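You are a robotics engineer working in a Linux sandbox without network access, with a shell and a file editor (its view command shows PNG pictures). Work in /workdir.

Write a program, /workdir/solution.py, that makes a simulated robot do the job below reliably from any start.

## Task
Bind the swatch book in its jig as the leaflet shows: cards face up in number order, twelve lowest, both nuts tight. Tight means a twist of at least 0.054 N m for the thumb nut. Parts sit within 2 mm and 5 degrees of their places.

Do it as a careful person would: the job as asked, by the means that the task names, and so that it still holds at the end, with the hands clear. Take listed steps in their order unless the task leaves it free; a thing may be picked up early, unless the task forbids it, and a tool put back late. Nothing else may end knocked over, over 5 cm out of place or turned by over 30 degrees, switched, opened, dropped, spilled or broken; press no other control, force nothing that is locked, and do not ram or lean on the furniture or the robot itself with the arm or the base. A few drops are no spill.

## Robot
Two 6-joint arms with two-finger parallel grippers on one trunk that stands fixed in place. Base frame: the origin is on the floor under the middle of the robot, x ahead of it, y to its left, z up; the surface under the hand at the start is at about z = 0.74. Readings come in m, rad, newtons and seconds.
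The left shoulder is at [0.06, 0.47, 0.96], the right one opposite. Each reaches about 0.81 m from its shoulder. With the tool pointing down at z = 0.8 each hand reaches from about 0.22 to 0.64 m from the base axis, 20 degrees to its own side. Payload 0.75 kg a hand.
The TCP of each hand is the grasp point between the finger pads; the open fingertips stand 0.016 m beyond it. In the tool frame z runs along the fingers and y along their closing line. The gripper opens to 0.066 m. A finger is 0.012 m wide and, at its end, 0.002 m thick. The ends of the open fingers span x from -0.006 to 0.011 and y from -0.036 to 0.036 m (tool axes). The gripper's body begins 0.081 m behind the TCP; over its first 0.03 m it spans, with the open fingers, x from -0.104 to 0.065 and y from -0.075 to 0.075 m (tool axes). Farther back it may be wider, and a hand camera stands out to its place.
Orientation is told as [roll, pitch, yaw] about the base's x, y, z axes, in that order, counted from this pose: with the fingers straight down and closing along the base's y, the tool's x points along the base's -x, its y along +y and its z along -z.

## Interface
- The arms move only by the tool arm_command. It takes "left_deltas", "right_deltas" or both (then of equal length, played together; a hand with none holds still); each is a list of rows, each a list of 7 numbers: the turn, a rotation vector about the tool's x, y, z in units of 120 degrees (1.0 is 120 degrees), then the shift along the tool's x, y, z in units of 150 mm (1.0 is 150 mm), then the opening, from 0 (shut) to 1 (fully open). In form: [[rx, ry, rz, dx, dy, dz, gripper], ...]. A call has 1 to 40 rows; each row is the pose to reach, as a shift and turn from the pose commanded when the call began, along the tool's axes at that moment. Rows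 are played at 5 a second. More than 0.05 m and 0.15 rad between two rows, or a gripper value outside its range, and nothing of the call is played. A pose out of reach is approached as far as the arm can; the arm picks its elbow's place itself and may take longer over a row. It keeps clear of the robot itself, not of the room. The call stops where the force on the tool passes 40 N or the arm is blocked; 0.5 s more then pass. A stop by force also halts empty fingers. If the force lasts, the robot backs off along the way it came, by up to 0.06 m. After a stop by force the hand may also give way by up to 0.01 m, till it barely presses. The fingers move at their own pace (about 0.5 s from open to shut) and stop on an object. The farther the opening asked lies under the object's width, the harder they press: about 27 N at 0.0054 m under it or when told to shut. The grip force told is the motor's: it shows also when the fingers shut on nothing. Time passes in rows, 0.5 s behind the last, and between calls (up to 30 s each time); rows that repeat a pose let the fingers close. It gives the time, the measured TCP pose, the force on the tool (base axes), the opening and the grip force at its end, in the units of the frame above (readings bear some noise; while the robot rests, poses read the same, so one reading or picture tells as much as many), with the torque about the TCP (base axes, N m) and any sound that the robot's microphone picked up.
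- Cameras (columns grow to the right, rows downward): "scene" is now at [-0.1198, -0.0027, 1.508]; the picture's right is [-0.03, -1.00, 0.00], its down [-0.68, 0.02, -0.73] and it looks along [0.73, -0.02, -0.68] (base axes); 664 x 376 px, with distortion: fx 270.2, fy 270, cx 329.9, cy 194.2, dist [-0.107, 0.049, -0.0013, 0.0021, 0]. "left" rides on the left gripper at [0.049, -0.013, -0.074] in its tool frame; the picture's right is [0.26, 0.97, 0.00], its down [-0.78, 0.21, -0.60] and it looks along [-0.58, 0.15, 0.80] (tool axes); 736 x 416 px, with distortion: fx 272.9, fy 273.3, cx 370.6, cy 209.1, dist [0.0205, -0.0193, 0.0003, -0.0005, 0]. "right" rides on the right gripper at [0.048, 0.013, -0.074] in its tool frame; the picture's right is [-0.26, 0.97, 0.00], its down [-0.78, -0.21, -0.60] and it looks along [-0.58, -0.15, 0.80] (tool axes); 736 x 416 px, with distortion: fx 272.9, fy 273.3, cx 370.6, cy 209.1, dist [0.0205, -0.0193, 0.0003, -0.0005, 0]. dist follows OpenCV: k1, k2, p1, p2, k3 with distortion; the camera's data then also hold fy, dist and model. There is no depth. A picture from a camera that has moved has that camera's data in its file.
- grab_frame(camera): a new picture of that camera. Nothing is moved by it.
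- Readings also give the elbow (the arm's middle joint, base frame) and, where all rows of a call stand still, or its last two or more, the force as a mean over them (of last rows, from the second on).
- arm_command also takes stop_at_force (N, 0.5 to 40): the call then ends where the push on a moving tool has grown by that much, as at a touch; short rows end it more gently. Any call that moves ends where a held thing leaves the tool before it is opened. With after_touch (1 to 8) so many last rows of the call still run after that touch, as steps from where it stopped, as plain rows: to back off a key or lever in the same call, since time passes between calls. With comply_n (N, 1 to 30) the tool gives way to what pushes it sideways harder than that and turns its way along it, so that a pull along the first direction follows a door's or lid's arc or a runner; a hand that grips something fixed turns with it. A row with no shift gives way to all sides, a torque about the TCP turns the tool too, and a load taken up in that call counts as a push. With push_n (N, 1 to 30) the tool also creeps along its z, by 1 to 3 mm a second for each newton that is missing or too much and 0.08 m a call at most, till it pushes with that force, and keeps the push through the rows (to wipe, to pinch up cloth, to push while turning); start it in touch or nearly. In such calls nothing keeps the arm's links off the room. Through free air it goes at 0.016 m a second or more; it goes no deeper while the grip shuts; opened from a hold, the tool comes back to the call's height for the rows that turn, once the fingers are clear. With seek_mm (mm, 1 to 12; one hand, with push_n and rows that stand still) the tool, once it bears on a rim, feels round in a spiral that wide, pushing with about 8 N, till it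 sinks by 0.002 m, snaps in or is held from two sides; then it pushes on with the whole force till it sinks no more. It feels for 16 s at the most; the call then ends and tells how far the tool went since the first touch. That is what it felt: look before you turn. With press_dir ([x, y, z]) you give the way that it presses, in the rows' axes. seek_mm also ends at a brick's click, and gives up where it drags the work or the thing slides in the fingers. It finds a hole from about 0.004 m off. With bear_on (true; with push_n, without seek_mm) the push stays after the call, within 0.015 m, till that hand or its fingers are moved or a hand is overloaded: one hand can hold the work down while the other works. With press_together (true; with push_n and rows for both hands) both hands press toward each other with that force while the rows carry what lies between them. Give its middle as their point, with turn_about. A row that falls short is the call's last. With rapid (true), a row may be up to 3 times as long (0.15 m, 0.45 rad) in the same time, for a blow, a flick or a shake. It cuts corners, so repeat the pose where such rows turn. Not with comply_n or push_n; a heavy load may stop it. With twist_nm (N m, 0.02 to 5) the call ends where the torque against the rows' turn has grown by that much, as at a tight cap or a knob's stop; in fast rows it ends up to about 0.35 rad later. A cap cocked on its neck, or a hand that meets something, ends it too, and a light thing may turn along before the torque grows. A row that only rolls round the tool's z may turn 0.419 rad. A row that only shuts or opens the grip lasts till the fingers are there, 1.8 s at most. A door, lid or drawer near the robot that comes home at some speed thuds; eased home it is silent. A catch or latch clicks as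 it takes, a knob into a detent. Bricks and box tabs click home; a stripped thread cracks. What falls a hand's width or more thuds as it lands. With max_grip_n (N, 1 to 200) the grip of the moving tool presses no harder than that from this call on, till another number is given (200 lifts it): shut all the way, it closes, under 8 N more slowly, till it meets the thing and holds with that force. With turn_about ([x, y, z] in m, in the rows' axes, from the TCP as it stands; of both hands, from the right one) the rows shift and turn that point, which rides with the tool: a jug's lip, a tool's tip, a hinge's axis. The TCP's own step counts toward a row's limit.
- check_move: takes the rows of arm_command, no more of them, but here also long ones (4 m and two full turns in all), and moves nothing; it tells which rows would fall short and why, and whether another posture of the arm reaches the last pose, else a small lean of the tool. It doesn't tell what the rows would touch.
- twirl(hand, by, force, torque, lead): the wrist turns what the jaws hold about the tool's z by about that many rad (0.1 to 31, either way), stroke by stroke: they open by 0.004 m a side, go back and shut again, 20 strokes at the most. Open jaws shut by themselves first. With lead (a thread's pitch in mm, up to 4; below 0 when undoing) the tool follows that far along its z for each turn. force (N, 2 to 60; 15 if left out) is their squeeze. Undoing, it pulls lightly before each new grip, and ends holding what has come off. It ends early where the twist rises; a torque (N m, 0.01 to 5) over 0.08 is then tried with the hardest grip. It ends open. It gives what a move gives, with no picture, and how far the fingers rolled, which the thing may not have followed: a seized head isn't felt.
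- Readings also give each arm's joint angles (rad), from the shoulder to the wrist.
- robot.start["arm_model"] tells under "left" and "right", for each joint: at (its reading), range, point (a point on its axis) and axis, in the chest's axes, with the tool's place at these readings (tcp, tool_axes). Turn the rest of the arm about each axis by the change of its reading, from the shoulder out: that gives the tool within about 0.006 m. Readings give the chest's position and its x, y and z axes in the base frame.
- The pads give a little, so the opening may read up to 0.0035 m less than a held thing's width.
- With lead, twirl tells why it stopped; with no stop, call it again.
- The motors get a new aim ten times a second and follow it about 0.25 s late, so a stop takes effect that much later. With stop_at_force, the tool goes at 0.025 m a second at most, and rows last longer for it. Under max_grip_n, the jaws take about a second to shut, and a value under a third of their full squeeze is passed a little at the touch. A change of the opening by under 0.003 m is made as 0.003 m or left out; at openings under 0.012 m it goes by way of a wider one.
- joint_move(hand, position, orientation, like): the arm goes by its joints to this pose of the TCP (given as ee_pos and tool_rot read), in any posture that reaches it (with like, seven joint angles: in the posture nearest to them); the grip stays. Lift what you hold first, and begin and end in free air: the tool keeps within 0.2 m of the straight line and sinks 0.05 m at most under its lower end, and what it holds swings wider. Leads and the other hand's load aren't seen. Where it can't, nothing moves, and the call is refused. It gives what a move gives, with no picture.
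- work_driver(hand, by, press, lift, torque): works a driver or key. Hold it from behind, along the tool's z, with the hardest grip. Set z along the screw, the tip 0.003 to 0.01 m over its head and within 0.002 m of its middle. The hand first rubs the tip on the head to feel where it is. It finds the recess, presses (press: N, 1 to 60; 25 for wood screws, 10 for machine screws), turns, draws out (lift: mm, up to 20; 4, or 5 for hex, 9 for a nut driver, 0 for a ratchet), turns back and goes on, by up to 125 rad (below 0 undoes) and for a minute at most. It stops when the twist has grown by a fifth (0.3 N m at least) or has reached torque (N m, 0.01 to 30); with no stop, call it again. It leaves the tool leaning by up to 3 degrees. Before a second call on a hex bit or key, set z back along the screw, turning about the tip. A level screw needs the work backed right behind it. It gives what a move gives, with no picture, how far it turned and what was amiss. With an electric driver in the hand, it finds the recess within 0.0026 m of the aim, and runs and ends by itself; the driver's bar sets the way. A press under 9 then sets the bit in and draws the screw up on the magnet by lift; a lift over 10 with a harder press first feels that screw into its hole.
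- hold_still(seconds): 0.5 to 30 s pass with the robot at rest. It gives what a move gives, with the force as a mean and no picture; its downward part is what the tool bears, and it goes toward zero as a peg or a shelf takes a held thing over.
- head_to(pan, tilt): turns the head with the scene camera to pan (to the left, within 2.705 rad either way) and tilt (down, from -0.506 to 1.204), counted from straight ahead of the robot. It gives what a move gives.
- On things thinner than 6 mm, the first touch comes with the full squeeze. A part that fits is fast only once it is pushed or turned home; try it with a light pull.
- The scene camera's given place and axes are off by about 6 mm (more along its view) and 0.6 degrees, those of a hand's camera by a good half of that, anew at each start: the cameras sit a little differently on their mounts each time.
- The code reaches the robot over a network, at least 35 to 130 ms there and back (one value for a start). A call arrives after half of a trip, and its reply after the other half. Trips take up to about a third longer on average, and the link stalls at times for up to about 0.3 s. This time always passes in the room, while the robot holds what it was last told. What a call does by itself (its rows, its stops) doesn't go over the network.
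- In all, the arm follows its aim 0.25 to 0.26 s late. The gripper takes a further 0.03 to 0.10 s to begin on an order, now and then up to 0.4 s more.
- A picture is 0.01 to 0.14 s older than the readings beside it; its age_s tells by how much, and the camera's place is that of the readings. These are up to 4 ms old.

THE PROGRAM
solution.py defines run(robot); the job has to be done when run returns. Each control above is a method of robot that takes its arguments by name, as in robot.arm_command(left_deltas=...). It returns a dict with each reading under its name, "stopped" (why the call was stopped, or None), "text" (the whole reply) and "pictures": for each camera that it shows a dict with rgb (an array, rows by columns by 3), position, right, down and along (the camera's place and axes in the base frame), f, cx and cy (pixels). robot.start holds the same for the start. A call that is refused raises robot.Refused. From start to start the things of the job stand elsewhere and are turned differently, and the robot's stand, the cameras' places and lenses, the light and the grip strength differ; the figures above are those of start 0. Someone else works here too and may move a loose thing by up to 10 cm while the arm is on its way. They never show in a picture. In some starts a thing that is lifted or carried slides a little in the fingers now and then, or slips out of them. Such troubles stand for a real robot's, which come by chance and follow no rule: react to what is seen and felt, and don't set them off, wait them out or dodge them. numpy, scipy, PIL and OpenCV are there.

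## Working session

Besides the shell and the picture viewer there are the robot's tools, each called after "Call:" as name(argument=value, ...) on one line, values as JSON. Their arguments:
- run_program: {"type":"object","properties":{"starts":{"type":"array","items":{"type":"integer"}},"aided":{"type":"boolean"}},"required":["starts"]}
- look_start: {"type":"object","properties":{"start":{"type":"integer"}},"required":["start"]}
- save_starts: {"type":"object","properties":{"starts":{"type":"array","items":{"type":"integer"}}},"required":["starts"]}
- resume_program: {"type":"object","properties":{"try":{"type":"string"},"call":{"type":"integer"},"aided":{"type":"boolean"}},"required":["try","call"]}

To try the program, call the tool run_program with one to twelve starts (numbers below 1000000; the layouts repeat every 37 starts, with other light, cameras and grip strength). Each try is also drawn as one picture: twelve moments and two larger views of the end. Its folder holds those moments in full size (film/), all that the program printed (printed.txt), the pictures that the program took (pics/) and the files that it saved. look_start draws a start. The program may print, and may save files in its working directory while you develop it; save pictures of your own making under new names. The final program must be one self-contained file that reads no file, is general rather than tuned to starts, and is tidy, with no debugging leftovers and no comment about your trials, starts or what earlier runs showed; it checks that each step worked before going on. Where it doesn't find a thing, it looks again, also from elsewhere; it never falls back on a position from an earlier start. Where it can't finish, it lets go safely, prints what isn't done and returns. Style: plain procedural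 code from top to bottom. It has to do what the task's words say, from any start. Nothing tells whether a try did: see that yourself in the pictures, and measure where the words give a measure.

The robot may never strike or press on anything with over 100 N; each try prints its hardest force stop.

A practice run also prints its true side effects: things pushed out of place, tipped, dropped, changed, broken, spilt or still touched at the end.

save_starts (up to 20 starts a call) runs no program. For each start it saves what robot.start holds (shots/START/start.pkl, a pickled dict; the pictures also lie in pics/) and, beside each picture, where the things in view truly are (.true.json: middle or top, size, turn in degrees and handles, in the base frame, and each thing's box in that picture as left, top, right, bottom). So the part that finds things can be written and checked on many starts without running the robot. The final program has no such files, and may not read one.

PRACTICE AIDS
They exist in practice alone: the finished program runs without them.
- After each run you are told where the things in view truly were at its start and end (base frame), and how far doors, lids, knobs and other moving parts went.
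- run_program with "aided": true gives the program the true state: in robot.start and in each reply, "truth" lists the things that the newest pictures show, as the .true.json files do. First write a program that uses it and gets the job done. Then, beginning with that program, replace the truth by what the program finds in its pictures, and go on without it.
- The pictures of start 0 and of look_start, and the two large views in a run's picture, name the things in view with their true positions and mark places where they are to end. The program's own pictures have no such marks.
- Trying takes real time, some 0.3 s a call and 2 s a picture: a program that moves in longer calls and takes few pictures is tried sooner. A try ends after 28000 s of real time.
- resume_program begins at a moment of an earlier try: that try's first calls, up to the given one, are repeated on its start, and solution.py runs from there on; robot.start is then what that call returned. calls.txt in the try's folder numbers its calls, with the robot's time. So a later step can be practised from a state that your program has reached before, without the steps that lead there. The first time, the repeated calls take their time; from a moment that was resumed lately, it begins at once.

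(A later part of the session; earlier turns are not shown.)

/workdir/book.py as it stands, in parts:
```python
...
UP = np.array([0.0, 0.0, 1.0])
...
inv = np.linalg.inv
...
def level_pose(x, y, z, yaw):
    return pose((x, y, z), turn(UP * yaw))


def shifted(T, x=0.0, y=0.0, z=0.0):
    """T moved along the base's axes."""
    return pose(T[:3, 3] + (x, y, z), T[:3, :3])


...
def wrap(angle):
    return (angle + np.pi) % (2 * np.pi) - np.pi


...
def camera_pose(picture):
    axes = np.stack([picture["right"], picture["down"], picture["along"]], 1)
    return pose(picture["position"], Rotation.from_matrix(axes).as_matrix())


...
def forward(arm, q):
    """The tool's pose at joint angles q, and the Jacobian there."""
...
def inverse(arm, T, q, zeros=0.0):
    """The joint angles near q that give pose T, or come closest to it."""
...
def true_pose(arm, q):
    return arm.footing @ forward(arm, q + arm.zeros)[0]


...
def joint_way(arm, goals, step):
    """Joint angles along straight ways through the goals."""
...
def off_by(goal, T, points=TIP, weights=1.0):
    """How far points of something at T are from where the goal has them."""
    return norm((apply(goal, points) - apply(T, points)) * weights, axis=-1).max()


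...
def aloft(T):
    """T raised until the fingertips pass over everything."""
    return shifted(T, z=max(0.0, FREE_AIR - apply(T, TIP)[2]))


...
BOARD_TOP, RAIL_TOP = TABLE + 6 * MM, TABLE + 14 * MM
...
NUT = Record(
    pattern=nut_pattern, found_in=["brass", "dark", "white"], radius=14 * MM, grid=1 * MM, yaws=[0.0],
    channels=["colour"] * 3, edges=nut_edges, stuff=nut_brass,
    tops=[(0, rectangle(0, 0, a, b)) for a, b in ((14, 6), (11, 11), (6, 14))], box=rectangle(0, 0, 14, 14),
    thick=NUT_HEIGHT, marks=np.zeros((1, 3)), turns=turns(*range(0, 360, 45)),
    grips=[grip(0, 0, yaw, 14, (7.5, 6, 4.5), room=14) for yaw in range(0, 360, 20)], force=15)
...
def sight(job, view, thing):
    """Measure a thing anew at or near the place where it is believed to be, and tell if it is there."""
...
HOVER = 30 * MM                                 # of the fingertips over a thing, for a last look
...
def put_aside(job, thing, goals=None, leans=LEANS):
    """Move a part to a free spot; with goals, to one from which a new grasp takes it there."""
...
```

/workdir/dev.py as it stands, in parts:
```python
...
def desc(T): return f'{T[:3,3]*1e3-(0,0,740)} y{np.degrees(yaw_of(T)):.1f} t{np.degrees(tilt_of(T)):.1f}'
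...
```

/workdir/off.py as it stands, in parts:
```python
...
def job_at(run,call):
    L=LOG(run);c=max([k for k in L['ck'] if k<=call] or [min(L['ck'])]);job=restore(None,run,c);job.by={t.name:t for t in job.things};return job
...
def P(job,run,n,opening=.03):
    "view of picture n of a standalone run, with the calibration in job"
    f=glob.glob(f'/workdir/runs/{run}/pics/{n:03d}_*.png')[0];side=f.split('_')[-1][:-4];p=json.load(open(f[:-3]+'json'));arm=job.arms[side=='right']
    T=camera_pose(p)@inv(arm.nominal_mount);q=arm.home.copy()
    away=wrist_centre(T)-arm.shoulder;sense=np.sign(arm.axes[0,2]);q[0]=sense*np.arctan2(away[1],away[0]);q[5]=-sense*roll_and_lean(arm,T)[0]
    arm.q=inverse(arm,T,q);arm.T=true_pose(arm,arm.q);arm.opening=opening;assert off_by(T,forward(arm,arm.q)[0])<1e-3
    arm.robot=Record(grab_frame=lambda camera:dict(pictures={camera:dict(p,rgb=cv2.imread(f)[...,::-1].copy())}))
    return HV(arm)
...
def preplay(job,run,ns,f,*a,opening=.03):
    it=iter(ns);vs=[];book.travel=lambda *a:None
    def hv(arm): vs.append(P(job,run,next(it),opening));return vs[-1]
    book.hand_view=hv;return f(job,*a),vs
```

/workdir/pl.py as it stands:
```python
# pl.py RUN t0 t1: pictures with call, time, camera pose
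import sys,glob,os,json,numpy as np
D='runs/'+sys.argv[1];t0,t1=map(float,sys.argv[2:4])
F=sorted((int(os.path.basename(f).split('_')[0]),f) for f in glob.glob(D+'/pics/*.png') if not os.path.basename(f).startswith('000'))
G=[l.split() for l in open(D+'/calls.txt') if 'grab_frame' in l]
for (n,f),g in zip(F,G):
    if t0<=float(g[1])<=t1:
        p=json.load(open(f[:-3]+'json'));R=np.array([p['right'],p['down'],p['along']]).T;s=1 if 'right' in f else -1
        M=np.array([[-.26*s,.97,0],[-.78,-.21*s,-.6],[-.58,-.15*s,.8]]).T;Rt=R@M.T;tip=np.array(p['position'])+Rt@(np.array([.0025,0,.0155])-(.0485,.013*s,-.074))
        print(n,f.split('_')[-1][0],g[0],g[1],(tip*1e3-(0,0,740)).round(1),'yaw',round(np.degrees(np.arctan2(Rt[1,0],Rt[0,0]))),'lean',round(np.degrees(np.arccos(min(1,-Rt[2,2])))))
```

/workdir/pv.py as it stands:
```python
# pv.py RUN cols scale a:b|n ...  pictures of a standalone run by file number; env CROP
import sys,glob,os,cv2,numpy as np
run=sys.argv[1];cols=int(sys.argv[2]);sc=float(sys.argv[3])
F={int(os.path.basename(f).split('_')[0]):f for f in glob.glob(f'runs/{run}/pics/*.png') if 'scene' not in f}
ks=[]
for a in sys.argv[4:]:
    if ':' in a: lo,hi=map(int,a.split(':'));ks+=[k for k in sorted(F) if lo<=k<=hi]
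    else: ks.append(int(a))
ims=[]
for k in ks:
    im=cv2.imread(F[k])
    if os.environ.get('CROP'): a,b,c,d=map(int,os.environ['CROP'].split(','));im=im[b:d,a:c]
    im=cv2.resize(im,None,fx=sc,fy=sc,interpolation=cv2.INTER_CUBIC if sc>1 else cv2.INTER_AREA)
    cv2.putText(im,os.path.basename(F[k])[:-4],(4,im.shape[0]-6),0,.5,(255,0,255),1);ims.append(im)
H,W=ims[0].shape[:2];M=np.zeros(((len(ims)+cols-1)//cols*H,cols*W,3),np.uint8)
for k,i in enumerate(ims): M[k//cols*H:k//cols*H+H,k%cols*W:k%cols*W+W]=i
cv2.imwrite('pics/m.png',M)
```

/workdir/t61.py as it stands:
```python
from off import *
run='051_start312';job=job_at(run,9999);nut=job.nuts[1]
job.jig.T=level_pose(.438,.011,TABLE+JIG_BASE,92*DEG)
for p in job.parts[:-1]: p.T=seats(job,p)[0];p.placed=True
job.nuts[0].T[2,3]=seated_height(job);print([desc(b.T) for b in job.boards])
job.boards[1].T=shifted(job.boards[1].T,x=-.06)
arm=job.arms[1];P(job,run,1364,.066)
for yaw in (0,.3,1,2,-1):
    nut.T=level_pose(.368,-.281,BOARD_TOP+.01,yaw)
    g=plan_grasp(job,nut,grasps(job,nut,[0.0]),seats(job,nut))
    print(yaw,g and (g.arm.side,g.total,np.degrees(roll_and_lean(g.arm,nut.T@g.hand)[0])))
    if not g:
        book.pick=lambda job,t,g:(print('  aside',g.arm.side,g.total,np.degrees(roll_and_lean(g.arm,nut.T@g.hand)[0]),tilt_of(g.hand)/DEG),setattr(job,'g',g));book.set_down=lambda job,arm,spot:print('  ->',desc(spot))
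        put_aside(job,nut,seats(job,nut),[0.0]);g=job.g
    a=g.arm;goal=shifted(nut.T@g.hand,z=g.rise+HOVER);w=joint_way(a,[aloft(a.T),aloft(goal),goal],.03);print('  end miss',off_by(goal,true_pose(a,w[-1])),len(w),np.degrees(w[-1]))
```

```bash
cd /workdir && sleep 20; cat g312.txt | tail -3; ls runs/051_start312/; tail -3 runs/051_start312/log.txt | cut -c1-150; python t61.py
```

```text
calls.txt
film
film.png
log.pkl
log.txt
pics
printed.txt
solution.py
[139 271s r38 v65] DIVERGES 168 right left 307mm
[139 271s r38 v65] END
[139 271s r38 v65] CHECKPOINT end real 38s
['[514.6  311.72   6.  ] y89.6 t0.0', '[ 532.64 -275.31    6.  ] y88.8 t0.0']
0 None
  aside right 1.9667400870990055 -79.88311117434063 14.999999999999995
  -> [437.49  25.49  80.  ] y90.0 t0.0
  end miss 4.86086921355842e-07 17 [ 40.82  19.15 121.04 -26.82  42.11  96.22]
0.3 None
  aside right 1.9986852881647814 -82.75913175437042 14.999999999999995
  -> [437.49  25.49  80.  ] y107.2 t0.0
  end miss 4.601834077325306e-07 18 [ 40.88  19.48 120.44 -26.5   43.08  98.69]
1 None
  aside right 1.9972421285641841 -82.6500182815159 14.999999999999995
  -> [437.49  25.49  80.  ] y147.3 t0.0
  end miss 4.6056428697494045e-07 18 [ 40.88  19.47 120.47 -26.52  43.04  98.6 ]
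2 None
  aside right 1.9275812324468284 71.09348577789123 14.999999999999995
  -> [437.49  25.49  80.  ] y69.6 t0.0
  end miss 7.359837146937139e-07 18 [ 24.53  18.01 122.85  20.45  38.69 -91.53]
-1 None
  aside right 1.9477281064457057 -77.09591861556281 14.999999999999995
  -> [437.49  25.49  80.  ] y32.7 t0.0
  end miss 5.450931322373786e-07 17 [ 40.74  18.84 121.61 -27.09  41.16  93.8 ]
```

```bash
cd /workdir && cat >> t61.py <<'E'
print()
for n in (1362,1364):
    v=P(job,run,n,.066);nut.T=level_pose(.368,-.281,BOARD_TOP+.01,0);nut.face=UP;print(book.sight(job,v,nut),desc(nut.T),nut.face,nut.shape is NUT)
nut.T=level_pose(.368,-.281,BOARD_TOP+.01,0);nut.face=UP
r,vs=preplay(job,run,(1362,1364),book.close_look,nut,nut.T,.04,opening=.066);print(r,desc(nut.T),nut.face,nut.shape is NUT)
for yaw in (0,.3):
    nut.T=level_pose(.368,-.281,BOARD_TOP+.01,yaw);nut.face=-UP
    put_aside(job,nut);g=job.g
    a=g.arm;goal=shifted(nut.T@g.hand,z=g.rise+HOVER);w=joint_way(a,[aloft(a.T),aloft(goal),goal],.03);print('  end miss',off_by(goal,true_pose(a,w[-1])),len(w),np.degrees(w[-1]),desc(true_pose(a,w[-1])))
print(np.degrees(a.limits))
E
python t61.py | tail -22; CROP=330,80,430,180 python pv.py 051_start312 2 4 1362 1364
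```

```text
  -> [437.49  25.49  80.  ] y69.6 t0.0
  end miss 7.359837146937139e-07 18 [ 24.53  18.01 122.85  20.45  38.69 -91.53]
-1 None
  aside right 1.9477281064457057 -77.09591861556281 14.999999999999995
  -> [437.49  25.49  80.  ] y32.7 t0.0
  end miss 5.450931322373786e-07 17 [ 40.74  18.84 121.61 -27.09  41.16  93.8 ]

True [ 393.45 -266.75   15.9 ] y0.0 t0.0 [0. 0. 1.] True
True [ 393.73 -266.62   15.93] y0.0 t0.0 [0. 0. 1.] True
0.9594594594594594 [ 394.09 -266.59   15.  ] y0.0 t0.2 [0. 0. 1.] True
  aside right 2.620144344455033 10.009417970216168 35.0
  -> [ 329.88 -286.87   15.63] y-75.5 t75.0
  end miss 8.508535225063289e-07 13 [35.85 41.98 85.37 -8.85 89.7  -9.91] [ 375.73 -273.27   59.96] y-135.0 t35.0
  aside right 2.733892670946395 -78.585527673832 35.0
  -> [ 330.59 -286.44   15.63] y137.7 t75.0
  end miss 1.4247778784511593e-10 16 [ 51.65  20.38 128.4  -62.42  43.22 125.98] [ 361.95 -277.81   62.83] y152.2 t35.0
[[-175.  175.]
 [-104.   70.]
 [   2.  178.]
 [-175.  175.]
 [-105.  126.]
 [-175.  175.]]
```

View /workdir/pics/m.png

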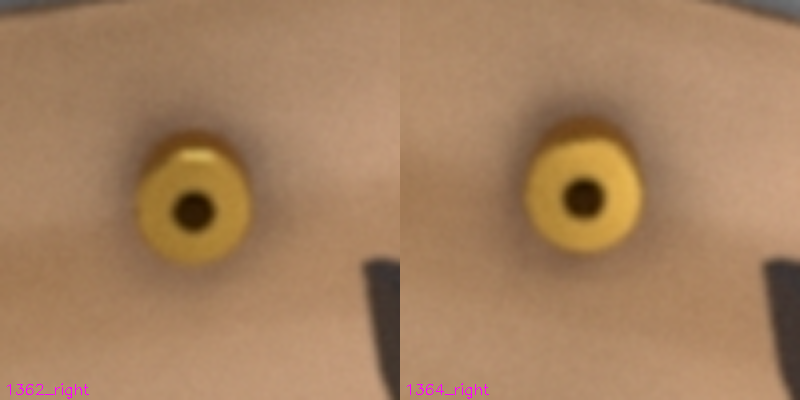

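```bash
cd /workdir && cat > t62.py <<'E'
from off import *
run='051_start312';job=job_at(run,9999);nut=job.nuts[1];arm=job.arms[1]
print('errors',arm.errors[:3]*1e3,np.degrees(arm.errors[3:12]))
job.boards[1].T=shifted(job.boards[1].T,x=-.06)
for n in (1345,1360,1362,1364,1367):
    p=json.load(open(glob.glob(f'runs/{run}/pics/{n}_*.json')[0]));T=camera_pose(p)@inv(arm.nominal_mount);P(job,run,n,.066);q=arm.q
    qf=q.copy();qf[3]=wrap(q[3]+np.pi);qf[4]=-q[4];qf[5]=wrap(q[5]+np.pi);qf=inverse(arm,T,qf)
    print(n,np.degrees(q).round(),desc(true_pose(arm,q)),'| flipped',np.degrees(qf).round(),desc(true_pose(arm,qf)),round(off_by(T,forward(arm,qf)[0]),4))
E
python t62.py; python pl.py 051_start312 1100 1650 | grep " r " | cut -c1-62 | tail -24 | paste - -; ls runs/051_start312/film
```

```text
errors [ 0.41 -1.49  0.84] [ 0.3   0.37 -0.1  -0.6  -0.03 -0.51  2.83 -1.96  2.28]
1345 [  2.   1. 148. -14.  -1.  15.] [ 396.6  -460.18   99.26] y173.7 t34.5 | flipped [   2.    1.  148.  166.    1. -165.] [ 385.41 -463.06   92.04] y174.0 t30.7 0.0
1360 [ 31.  -2. 111.  -6.  68.   7.] [ 369.82 -300.63  228.31] y-157.6 t5.7 | flipped [  31.   -2.  111.  174.  -68. -173.] [ 358.25 -307.8   227.59] y-157.8 t2.9 0.0
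1362 [ 33.  17. 117.  -6.  43.  30.] [ 382.93 -271.54   84.38] y-177.0 t5.7 | flipped [  33.   17.  117.  174.  -43. -150.] [ 371.82 -279.39   83.58] y-177.0 t2.5 0.0
1364 [ 33.  17. 117.  -6.  42.   7.] [ 385.44 -271.6    85.03] y-154.6 t6.2 | flipped [  33.   17.  117.  174.  -42. -173.] [ 374.29 -279.38   84.11] y-154.7 t2.8 0.0
1367 [  1.   1. 148. -12.  -2.  13.] [ 397.61 -464.03   98.28] y173.0 t35.0 | flipped [   1.    1.  148.  167.    2. -166.] [ 386.38 -466.41   90.93] y173.4 t31.2 0.0
795 r 739 1154.0 [434.7 -17.2  63.4] yaw 96 lean 27	799 r 743 1157.5 [432.9 -18.8  84.9] yaw 96 lean 26
826 r 770 1200.1 [ 535.1 -428.9   51.4] yaw -158 lean 47	835 r 778 1210.3 [ 533.3 -428.1   26.6] yaw -157 lean 47
837 r 780 1213.7 [416.2 -91.9  77.8] yaw -130 lean 42	839 r 782 1217.2 [445.3  27.8 105. ] yaw -175 lean 42
862 r 805 1245.7 [437.5  82.5  81.3] yaw -172 lean 45	865 r 808 1249.1 [440.   39.3  84.2] yaw -173 lean 43
889 r 831 1276.8 [432.3  80.9  79. ] yaw -175 lean 44	892 r 834 1279.8 [441.   39.4  81.8] yaw -174 lean 43
915 r 857 1303.8 [435.6  79.4  76. ] yaw -175 lean 44	918 r 860 1306.9 [444.1  39.6  77.7] yaw -173 lean 43
937 r 879 1325.8 [441.5  78.9  75.4] yaw -174 lean 44	955 r 896 1358.1 [ 368.2 -315.1  208.1] yaw -153 lean 7
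957 r 898 1360.3 [ 424.3 -261.3   86.8] yaw -172 lean 6	959 r 900 1364.2 [ 418.6 -264.1   76.1] yaw -149 lean 6
962 r 903 1368.8 [ 398.3 -243.6   92.4] yaw -150 lean 36	975 r 916 1387.3 [ 406.  -245.9   20.2] yaw -156 lean 43
977 r 918 1390.7 [451.3  32.6 114. ] yaw -172 lean 49	979 r 920 1392.0 [448.9  22.2  98.9] yaw -170 lean 49
1004 r 944 1429.4 [448.4  87.9  87.4] yaw -173 lean 49	1007 r 947 1432.5 [438.2  43.5  97.4] yaw -170 lean 49
1031 r 971 1466.5 [447.2  88.2  81.3] yaw -173 lean 49	1036 r 976 1472.1 [455.4  91.3  97.2] yaw -174 lean 50
00_0s.png
01_54s.png
02_135s.png
03_217s.png
04_347s.png
05_543s.png
06_832s.png
07_1028s.png
08_1266s.png
09_1560s.png
10_2022s.png
11_2429s.png
```

View /workdir/runs/051_start312/film.png

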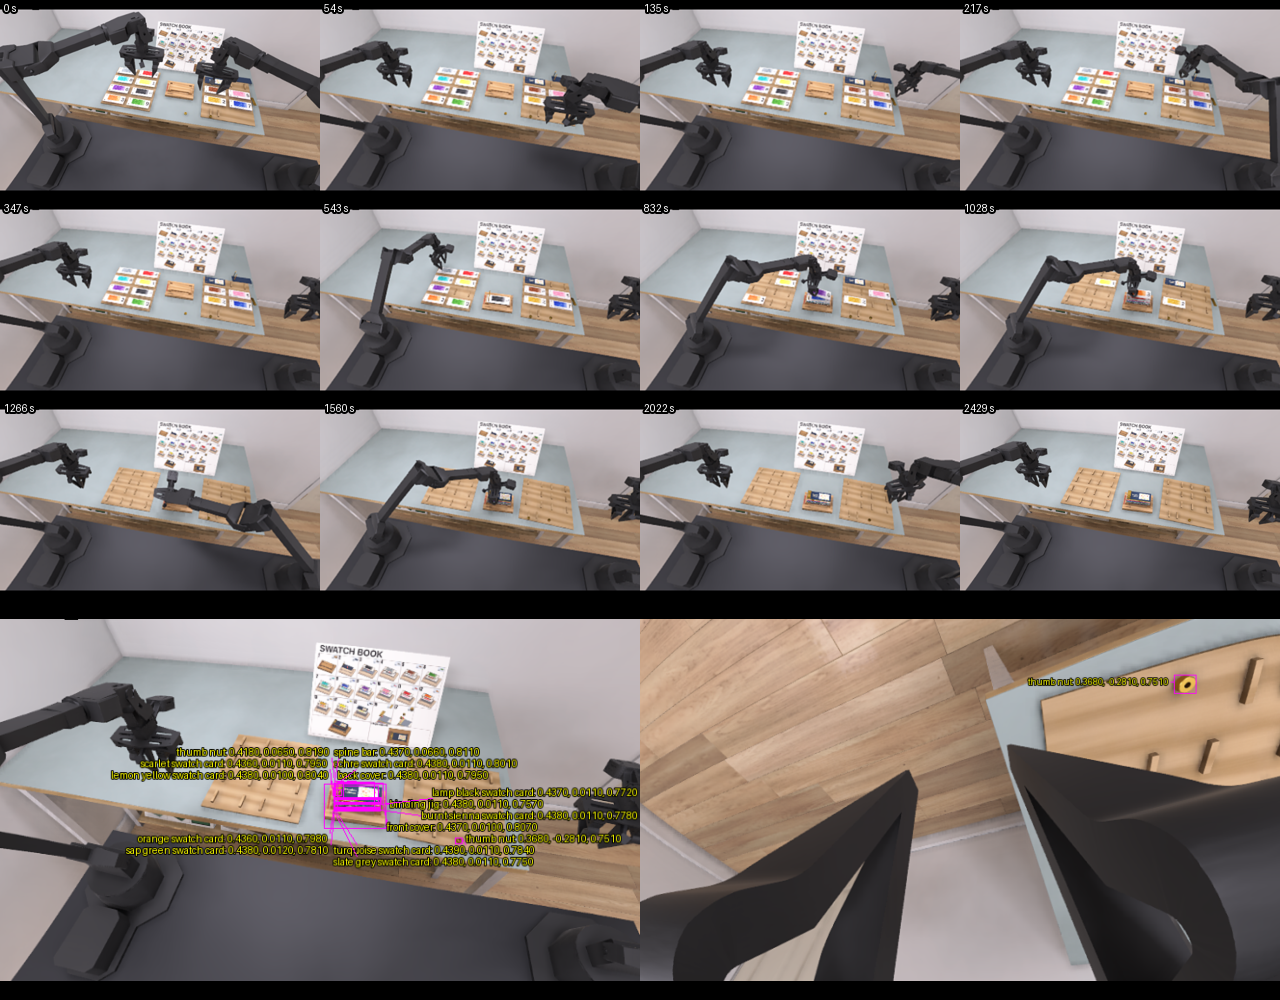

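```bash
cd /workdir; ls; wc -l src/*.py
```

```text
__pycache__
an1.py
an2.py
an3.py
an4.py
an5.py
an6.py
an7.py
an8.py
b36.py
bo.py
book.py
boxfit.py
build.sh
col.pkl
dev.py
dry.out
dry.py
dry2.py
e1.py
e10.py
e11.py
e12.py
e13.py
e14.py
e2.py
e20.py
e21.py
e22.py
e23.py
e3.py
e30.py
e31.py
e32.py
e4.py
e5.py
e6.py
e7.py
e8.py
e9.py
ed.py
final_v1.py
final_v2.py
final_v3.py
fing.pkl
fing.py
g301.out
g303.out
g308.out
g311.out
g312.txt
ghost.py
j1.py
l.sh
lay.py
lg.sh
ly.py
ly2.py
ly3.py
main_dev.py
main_drop.py
main_flip.py
main_log.py
main_two.py
mont.py
nd.py
nf.py
nf2.py
nf3.py
nf4.py
nf5.py
nr.pkl
nr.py
nr2.py
nz.py
off.py
pics
pl.py
pv.py
reach.py
rect.py
res.sh
runs
shots
show.py
solution.py
src
src_v1
src_v2
src_v3
src_v4
src_v5
src_v6
src_v7
src_v8
src_v9
start0
t1.py
t10.py
t11.py
t12.py
t13.py
t14.py
t15.py
t16.py
t17.py
t18.py
t19.py
t2.py
t20.py
t21.py
t22.py
t23.py
t24.py
t25.py
t26.py
t27.py
t28.py
t29.py
t3.py
t30.py
t31.py
t32.py
t33.py
t34.py
t35.py
t36.py
t37.py
t38.py
t39.py
t4.py
t40.py
t41.py
t42.py
t43.py
t44.py
t45.py
t46.py
t47.py
t48.py
t49.py
t5.py
t50.py
t51.py
t52.py
t53.py
t54.py
t55.py
t56.py
t57.py
t58.py
t59.py
t6.py
t60.py
t61.py
t62.py
t7.py
t8.py
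t9.py
tab.py
tr.sh
vis.py
   106 src/a_head.py
   305 src/b_arm.py
   215 src/c_vision.py
   234 src/d_shapes.py
   124 src/e_survey.py
   310 src/f_find.py
   165 src/g_plan.py
   245 src/h_hand.py
   406 src/i_book.py
   210 src/j_job.py
  2320 total
```

```bash
cd /workdir; cat src/a_head.py src/b_arm.py
```

```text
"""Bind the swatch book in its jig: back cover, cards 12 to 1, front cover, spine bar, two thumb nuts.

Lengths are in metres and poses are 4 x 4 matrices in the base frame.  A flat part's frame lies in the
middle of its upper face, with x toward the spine and z up.
"""
import contextlib
import itertools
from types import SimpleNamespace

import cv2
import numpy as np
from scipy.linalg import block_diag
from scipy.optimize import least_squares, linear_sum_assignment
from scipy.spatial.transform import Rotation

MM = 0.001
DEG = np.pi / 180
UP = np.array([0.0, 0.0, 1.0])
TABLE = 0.74


class Record(SimpleNamespace):
    """Named values; two records are equal only if they are the same."""
    __eq__, __ne__, __hash__ = object.__eq__, object.__ne__, object.__hash__


class Trouble(Exception):
    """A step cannot be finished."""


class Lost(Trouble):
    """A thing is nowhere on the table."""


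class Moved(Trouble):
    """A thing was found, but not quite where the plan has it."""


MISHAPS = (Trouble, ValueError)                 # a degenerate fit or plan raises the latter


# ---------------------------------------------------------------- geometry

inv = np.linalg.inv
norm = np.linalg.norm


def turn(vector):
    return cv2.Rodrigues(np.asarray(vector, float))[0]


def turn_vector(R):
    return Rotation.from_matrix(R).as_rotvec()


def pose(place=(0, 0, 0), R=np.eye(3)):
    T = np.eye(4)
    T[:3, :3], T[:3, 3] = R, place
    return T


def level_pose(x, y, z, yaw):
    return pose((x, y, z), turn(UP * yaw))


def shifted(T, x=0.0, y=0.0, z=0.0):
    """T moved along the base's axes."""
    return pose(T[:3, 3] + (x, y, z), T[:3, :3])


def nudged(T, step):
    """T moved by step[:3] and turned about its own origin by step[3:], both in the base's axes."""
    return pose(T[:3, 3] + step[:3], turn(step[3:6]) @ T[:3, :3])


def difference(A, B):
    """The step that nudges B into A."""
    return np.r_[A[:3, 3] - B[:3, 3], turn_vector(A[:3, :3] @ B[:3, :3].T)]


def apply(T, points):
    return np.asarray(points, float) @ T[:3, :3].T + T[:3, 3]


def unit(v):
    return v / np.maximum(norm(v, axis=-1, keepdims=True), 1e-12)


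def wrap(angle):
    return (angle + np.pi) % (2 * np.pi) - np.pi


def yaw_of(T):
    return np.arctan2(T[1, 0], T[0, 0])


def tilt_of(T):
    return np.arccos(np.clip(abs(T[2, 2]), 0, 1))


def turn_onto(a, b):
    """The shortest turn that takes direction a to direction b, as a vector."""
    axis = np.cross(a, b)
    return unit(axis) * np.arctan2(norm(axis), a @ b)


# ---------------------------------------------------------------- the arms

JOINTS = [0, 1, 3, 4, 5, 6]                     # the third of the seven readings is no joint
FINGERS_DOWN = np.diag([1.0, -1.0, -1.0])       # tool axes at yaw 0
WRIST = 0.2                                     # from the wrist's centre to the TCP
REACH = 0.592                                   # from the shoulder to the wrist's centre, elbow still bent
STRAIGHT_ARM = 0.604
FULL_OPENING = 0.066
TIP = np.array([3.5, 0.0, 15.5]) * MM           # middle between the fingertips, tool frame
NUT_AXIS = np.array([2.5, 0.0, 15.5]) * MM      # where the axis of a held nut passes between them
FREE_AIR = TABLE + 0.1                          # over the posts and nuts of the book in its jig


def read_pose(reply, side):
    R = Rotation.from_euler("xyz", reply[side + "_tool_rot"]).as_matrix() @ np.diag([-1.0, 1.0, -1.0])
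    return pose(reply[side + "_ee_pos"], R)


def camera_pose(picture):
    axes = np.stack([picture["right"], picture["down"], picture["along"]], 1)
    return pose(picture["position"], Rotation.from_matrix(axes).as_matrix())


def make_arm(robot, side):
    start = robot.start
    model, chest = start["arm_model"][side], np.array(start["chest position"])
    arm = Record(robot=robot, side=side, home=np.array(model["at"])[JOINTS],
                 limits=np.array(model["range"])[JOINTS], points=np.array(model["point"])[JOINTS] + chest,
                 axes=unit(np.array(model["axis"])[JOINTS]),
                 tool=pose(model["tcp"] + chest, Rotation.from_matrix(np.array(model["tool_axes"]).T).as_matrix()),
                 aim=read_pose(start, side), grip=FULL_OPENING, held=None, in_hand=None, adrift=False, shortfalls=[])
    arm.shoulder = arm.points[1]
    arm.nominal_mount = inv(arm.aim) @ camera_pose(start["pictures"][side])
    set_errors(arm, np.zeros(18))
    # A joint rests at its aim minus bias, and short of that by slack; both are learnt on the way.
    arm.bias, arm.slack = np.array([[0, -0.4, 0.3, 0, -0.2, 0], [0.3, 0.7, 0.55, 0.2, 0.25, 0.3]]) * DEG
    arm.rest = arm.bias.copy()
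    take_reading(arm, start)
    return arm


def set_errors(arm, errors):
    """Take on 18 corrections: of the arm's footing, of its joints' zeros and of its camera's mount."""
    arm.footing = nudged(pose(arm.shoulder), errors[:6]) @ pose(-arm.shoulder)
    arm.errors, arm.zeros = errors, errors[6:12]
    arm.mount = nudged(arm.nominal_mount, errors[12:])


def forward(arm, q):
    """The tool's pose at joint angles q, and the Jacobian there."""
    T, axes, points = np.eye(4), np.empty((6, 3)), np.empty((6, 3))
    for k in range(6):
        axes[k], points[k] = T[:3, :3] @ arm.axes[k], T[:3, :3] @ arm.points[k] + T[:3, 3]
        R = turn(arm.axes[k] * (q[k] - arm.home[k]))
        T = T @ pose(arm.points[k] - R @ arm.points[k], R)
    T = T @ arm.tool
    return T, np.vstack([np.cross(axes, T[:3, 3] - points).T, axes.T])


def inverse(arm, T, q, zeros=0.0):
    """The joint angles near q that give pose T, or come closest to it."""
    for _ in range(25):
        now, J = forward(arm, q + zeros)
        miss = difference(T, now)
        if np.abs(miss).max() < 1e-5:
            break
        step = np.linalg.solve(J.T @ J + 1e-6 * np.eye(6), J.T @ miss)
        q = np.clip(q + step / max(1.0, np.abs(step).max() / 0.4), *arm.limits.T + [[0.012], [-0.012]])
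    return q


def true_pose(arm, q):
    return arm.footing @ forward(arm, q + arm.zeros)[0]


def joints_for(arm, T, q):
    """The joint angles near q that truly put the hand at T, or as close to it as the straight arm gets."""
    T = inv(arm.footing) @ T
    away = wrist_centre(T) - arm.shoulder
    return inverse(arm, shifted(T, *unit(away) * min(0.0, STRAIGHT_ARM - norm(away))), q, arm.zeros)


def take_reading(arm, reply):
    arm.q = inverse(arm, read_pose(reply, arm.side), np.array(reply[arm.side + "_joint angles"])[JOINTS])
    arm.T = true_pose(arm, arm.q)
    arm.opening = reply[arm.side + "_opening"]
    arm.reply = reply


def wrist_centre(T):
    return T[:3, 3] - WRIST * T[:3, 2]


def stretch(arm, T):
    return norm(wrist_centre(T) - arm.shoulder)


def hand_pose(tips, yaw, lean=(0, 0, 0)):
    """The pose with the fingertips at a point, the camera on the side of yaw, then leant by a turn vector."""
    R = turn(lean) @ turn(UP * yaw) @ FINGERS_DOWN
    return pose(np.asarray(tips) - R @ TIP, R)


def roll_and_lean(arm, T):
    """A hand pose as the wrist's roll away from its middle position, and the lean."""
    lean = turn_onto(-UP, T[:3, 2])
    return wrap(yaw_of(turn(-lean) @ T[:3, :3]) - facing_yaw(arm, wrist_centre(T))), lean


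def facing_yaw(arm, point):
    """The yaw at which the hand has its camera toward its shoulder."""
    return np.arctan2(*(arm.shoulder - point)[1::-1])


def too_near(T):
    """Would the gripper meet the robot's body?"""
    x, _, z = apply(T, [(0, 0, -0.09), (-0.104, 0, -0.16)]).T
    return np.any((x < (0.25, 0.175)) & (z < TABLE + 0.23))


def leant_into_reach(arm, T, pivot):
    """T leant about a point as far as it takes to reach it."""
    axis = np.array([0, 1.0, 0]) if too_near(T) else unit(np.cross(pivot - arm.shoulder, UP))
    for angle in np.arange(0, 56, 2) * DEG:
        leant = pose(pivot, turn(axis * angle)) @ pose(-pivot) @ T
        if stretch(arm, leant) <= REACH - 0.02 and not too_near(leant):
            break
    return leant


def way_between(arm, A, B, step):
    """Poses on a straight way from A to B.  The hand rolls the way round that its wrist allows."""
    (roll_a, lean_a), (roll_b, lean_b) = roll_and_lean(arm, A), roll_and_lean(arm, B)
    yaw_a, yaw_b = (yaw_of(turn(-lean) @ T[:3, :3]) for lean, T in ((lean_a, A), (lean_b, B)))
    swing = roll_b - roll_a + wrap(yaw_b - yaw_a - roll_b + roll_a)
    tips_a, tips_b = apply(A, TIP), apply(B, TIP)
    count = int(max(norm(tips_b - tips_a) / step, np.hypot(swing, norm(lean_b - lean_a)) / 0.09)) + 1
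    return [hand_pose(tips_a + t * (tips_b - tips_a), yaw_a + t * swing, lean_a + t * (lean_b - lean_a))
            for t in np.arange(1, count + 1) / count]


def lose_aim(arm):
    """Estimate the commanded pose after the robot has changed it."""
    arm.aim, arm.adrift = forward(arm, arm.q + arm.bias)[0], True


def renew_aim(arm):
    """In free air, command the aim outright, so that it is known exactly again."""
    angles = Rotation.from_matrix(arm.aim[:3, :3] @ np.diag([-1.0, 1.0, -1.0])).as_euler("xyz")
    with contextlib.suppress(arm.robot.Refused):
        take_reading(arm, arm.robot.joint_move(hand=arm.side, position=arm.aim[:3, 3].tolist(), orientation=angles.tolist(),
                                               like=np.insert(arm.q, 2, 0.0).tolist()))
        arm.adrift = False


def command(arm, aims, **options):
    """Command the aims, one to a row, and tell if all of them were in reach."""
    for first in range(0, len(aims), 40):
        part = aims[first:first + 40]
        steps = [inv(arm.aim) @ aim for aim in part]
        rows = [[*map(float, np.r_[turn_vector(S[:3, :3]) / (120 * DEG), S[:3, 3] / 0.15]), arm.grip / FULL_OPENING]
                for S in steps]
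        try:
            reply = arm.robot.arm_command(**{arm.side + "_deltas": rows}, **options)
        except arm.robot.Refused as refusal:
            raise Trouble(f"the {arm.side} arm refuses a move: {refusal}") from None
        take_reading(arm, reply)
        arm.aim = part[-1]
        if reply["stopped"] or "out of reach" in reply["text"]:
            lose_aim(arm)
            if reply["stopped"]:
                raise Trouble(reply["stopped"].split(";")[0])
            return False
    return True


def play(arm, way):
    """Command a way of joint angles, with rows put between those that are too far apart."""
    aims = [arm.aim]
    for q in way:
        last, step = aims[-1], difference(forward(arm, q)[0], aims[-1])
        count = int(max(norm(step[:3]) / 0.045, norm(step[3:]) / 0.14)) + 1
        aims += [nudged(last, step * k / count) for k in range(1, count + 1)]
    return command(arm, aims[1:])


def joint_way(arm, goals, step):
    """Joint angles along straight ways through the goals."""
    way, T = [arm.q], arm.T
    for goal in goals:
        for waypoint in way_between(arm, T, goal, step):
            way.append(joints_for(arm, waypoint, way[-1]))
        T = goal
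    return way[1:]


def move(arm, *goals, step=0.03):
    """Go briskly through the goals, as far as they are in reach.  The hand ends some millimetres off."""
    play(arm, [q + arm.bias for q in joint_way(arm, goals, step)])


def creep(arm, goal, step=2.5 * MM, free=True):
    """Go slowly to a goal, leading each joint by what friction holds it back.  Moves in free air teach that lead."""
    way = joint_way(arm, [goal], step)
    sense = np.tanh((way[-1] - arm.q) / (0.07 * DEG))
    if not play(arm, [q + arm.bias + arm.slack * sense for q in way]):
        arm.shortfalls.append(wrist_centre(goal))
        raise Trouble(f"the {arm.side} arm falls short")
    if free:
        lag = np.clip(way[-1] - arm.q, -0.6 * DEG, 0.6 * DEG)
        arm.bias = np.clip(arm.bias + 0.28 * lag, -1.5 * DEG, 1.5 * DEG)
        arm.slack = np.clip(arm.slack + 0.22 * lag * sense, 0.1 * DEG, 1.3 * DEG)


def off_by(goal, T, points=TIP, weights=1.0):
    """How far points of something at T are from where the goal has them."""
    return norm((apply(goal, points) - apply(T, points)) * weights, axis=-1).max()


def settle(arm, goal, tolerance=1.5 * MM, points=TIP, tries=6):
    """Creep until the readings have the hand at the goal.  The height counts for less, and late tries may be less exact."""
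    for count in range(tries + 8):
        creep(arm, goal)
        if off_by(goal, arm.T, points, (1, 1, 0.4)) < tolerance * (1 + 0.12 * max(0, count + 3 - tries)):
            return


def lower(arm, goal, step=2.5 * MM):
    """Creep down to a goal at which the hand may touch something, and press a little if it falls short."""
    creep(arm, goal, step, free=False)
    short = arm.T[2, 3] - goal[2, 3]
    if short > 0.7 * MM:
        creep(arm, shifted(goal, z=-min(short, 2.5 * MM)), free=False)


def set_grip(arm, opening, force=200):
    arm.grip = float(np.clip(opening, 0, FULL_OPENING))
    command(arm, [arm.aim], max_grip_n=force)


def wrist_roll(arm):
    """How far the last joint has rolled the hand about its own z."""
    return arm.q[5] * np.sign(arm.axes[5] @ arm.tool[:3, 2])


def roll(arm, angle, about=NUT_AXIS):
    """Roll the hand along its own z about a point, and give the twist that the wrist then holds."""
    count = int(abs(angle) / 0.41) + 1
    command(arm, [arm.aim @ pose(about, turn(UP * angle * k / count)) @ pose(-about) for k in range(1, count + 1)])
    return -np.dot(arm.reply[arm.side + "_ft_torque"], arm.T[:3, 2])


def relax(arm, lead=(0, 0, 0)):
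    """Command the aim at which a roll leaves the hand where it is, or that aim shifted by a lead."""
    play(arm, [joints_for(arm, shifted(arm.T, *lead), arm.q) + arm.rest])


def roll_to(arm, angle, weight):
    """Roll the empty hand to an angle.  That shakes the other joints loose from their friction: note where they rest."""
    relax(arm)
    roll(arm, angle - wrist_roll(arm))
    arm.rest += weight * (inverse(arm, arm.aim, arm.q) - arm.q - arm.rest)


def over(hand, height):
    """A hand pose raised in the plane between its fingers."""
    return shifted(hand, *height * unit(UP - hand[2, 1] * hand[:3, 1]))


def aloft(T):
    """T raised until the fingertips pass over everything."""
    return shifted(T, z=max(0.0, FREE_AIR - apply(T, TIP)[2]))


def choose_opening(arm, opening):
    """Set the opening for the next moves, once the fingers are clear of whatever is still between them."""
    if abs(opening - arm.grip) > 1 * MM and apply(arm.T, TIP)[2] < FREE_AIR - 5 * MM:
        move(arm, aloft(arm.T))
    arm.grip = opening


def park(arm):
    """Draw the hand up and out of the way of the other arm."""
    rest = hand_pose((0.3, arm.shoulder[1], 0.95), np.pi)
    if norm(rest[:3, 3] - arm.T[:3, 3]) > 0.03:
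        move(arm, aloft(arm.T), rest, step=0.04)


def travel(job, arm, goal):
    """Bring a hand to a pose, with the other arm parked.  An empty hand goes high; a load goes no higher than it must."""
    for other in job.arms:
        if other is not arm:
            park(other)
    if arm.adrift and not arm.held:
        move(arm, aloft(arm.T))
        renew_aim(arm)
    if arm.held:
        way = [arm.T] + way_between(arm, arm.T, goal, 0.03)
        levels = np.array([T[2, 3] + headroom(job, arm, T, 25 * MM) + 20 * MM for T in way])
        move(arm, *[shifted(T, z=max(0.0, levels[max(k - 1, 0):k + 2].max() - T[2, 3])) for k, T in enumerate(way)], goal,
             step=0.04)
    else:
        move(arm, aloft(arm.T), aloft(goal), goal)
```

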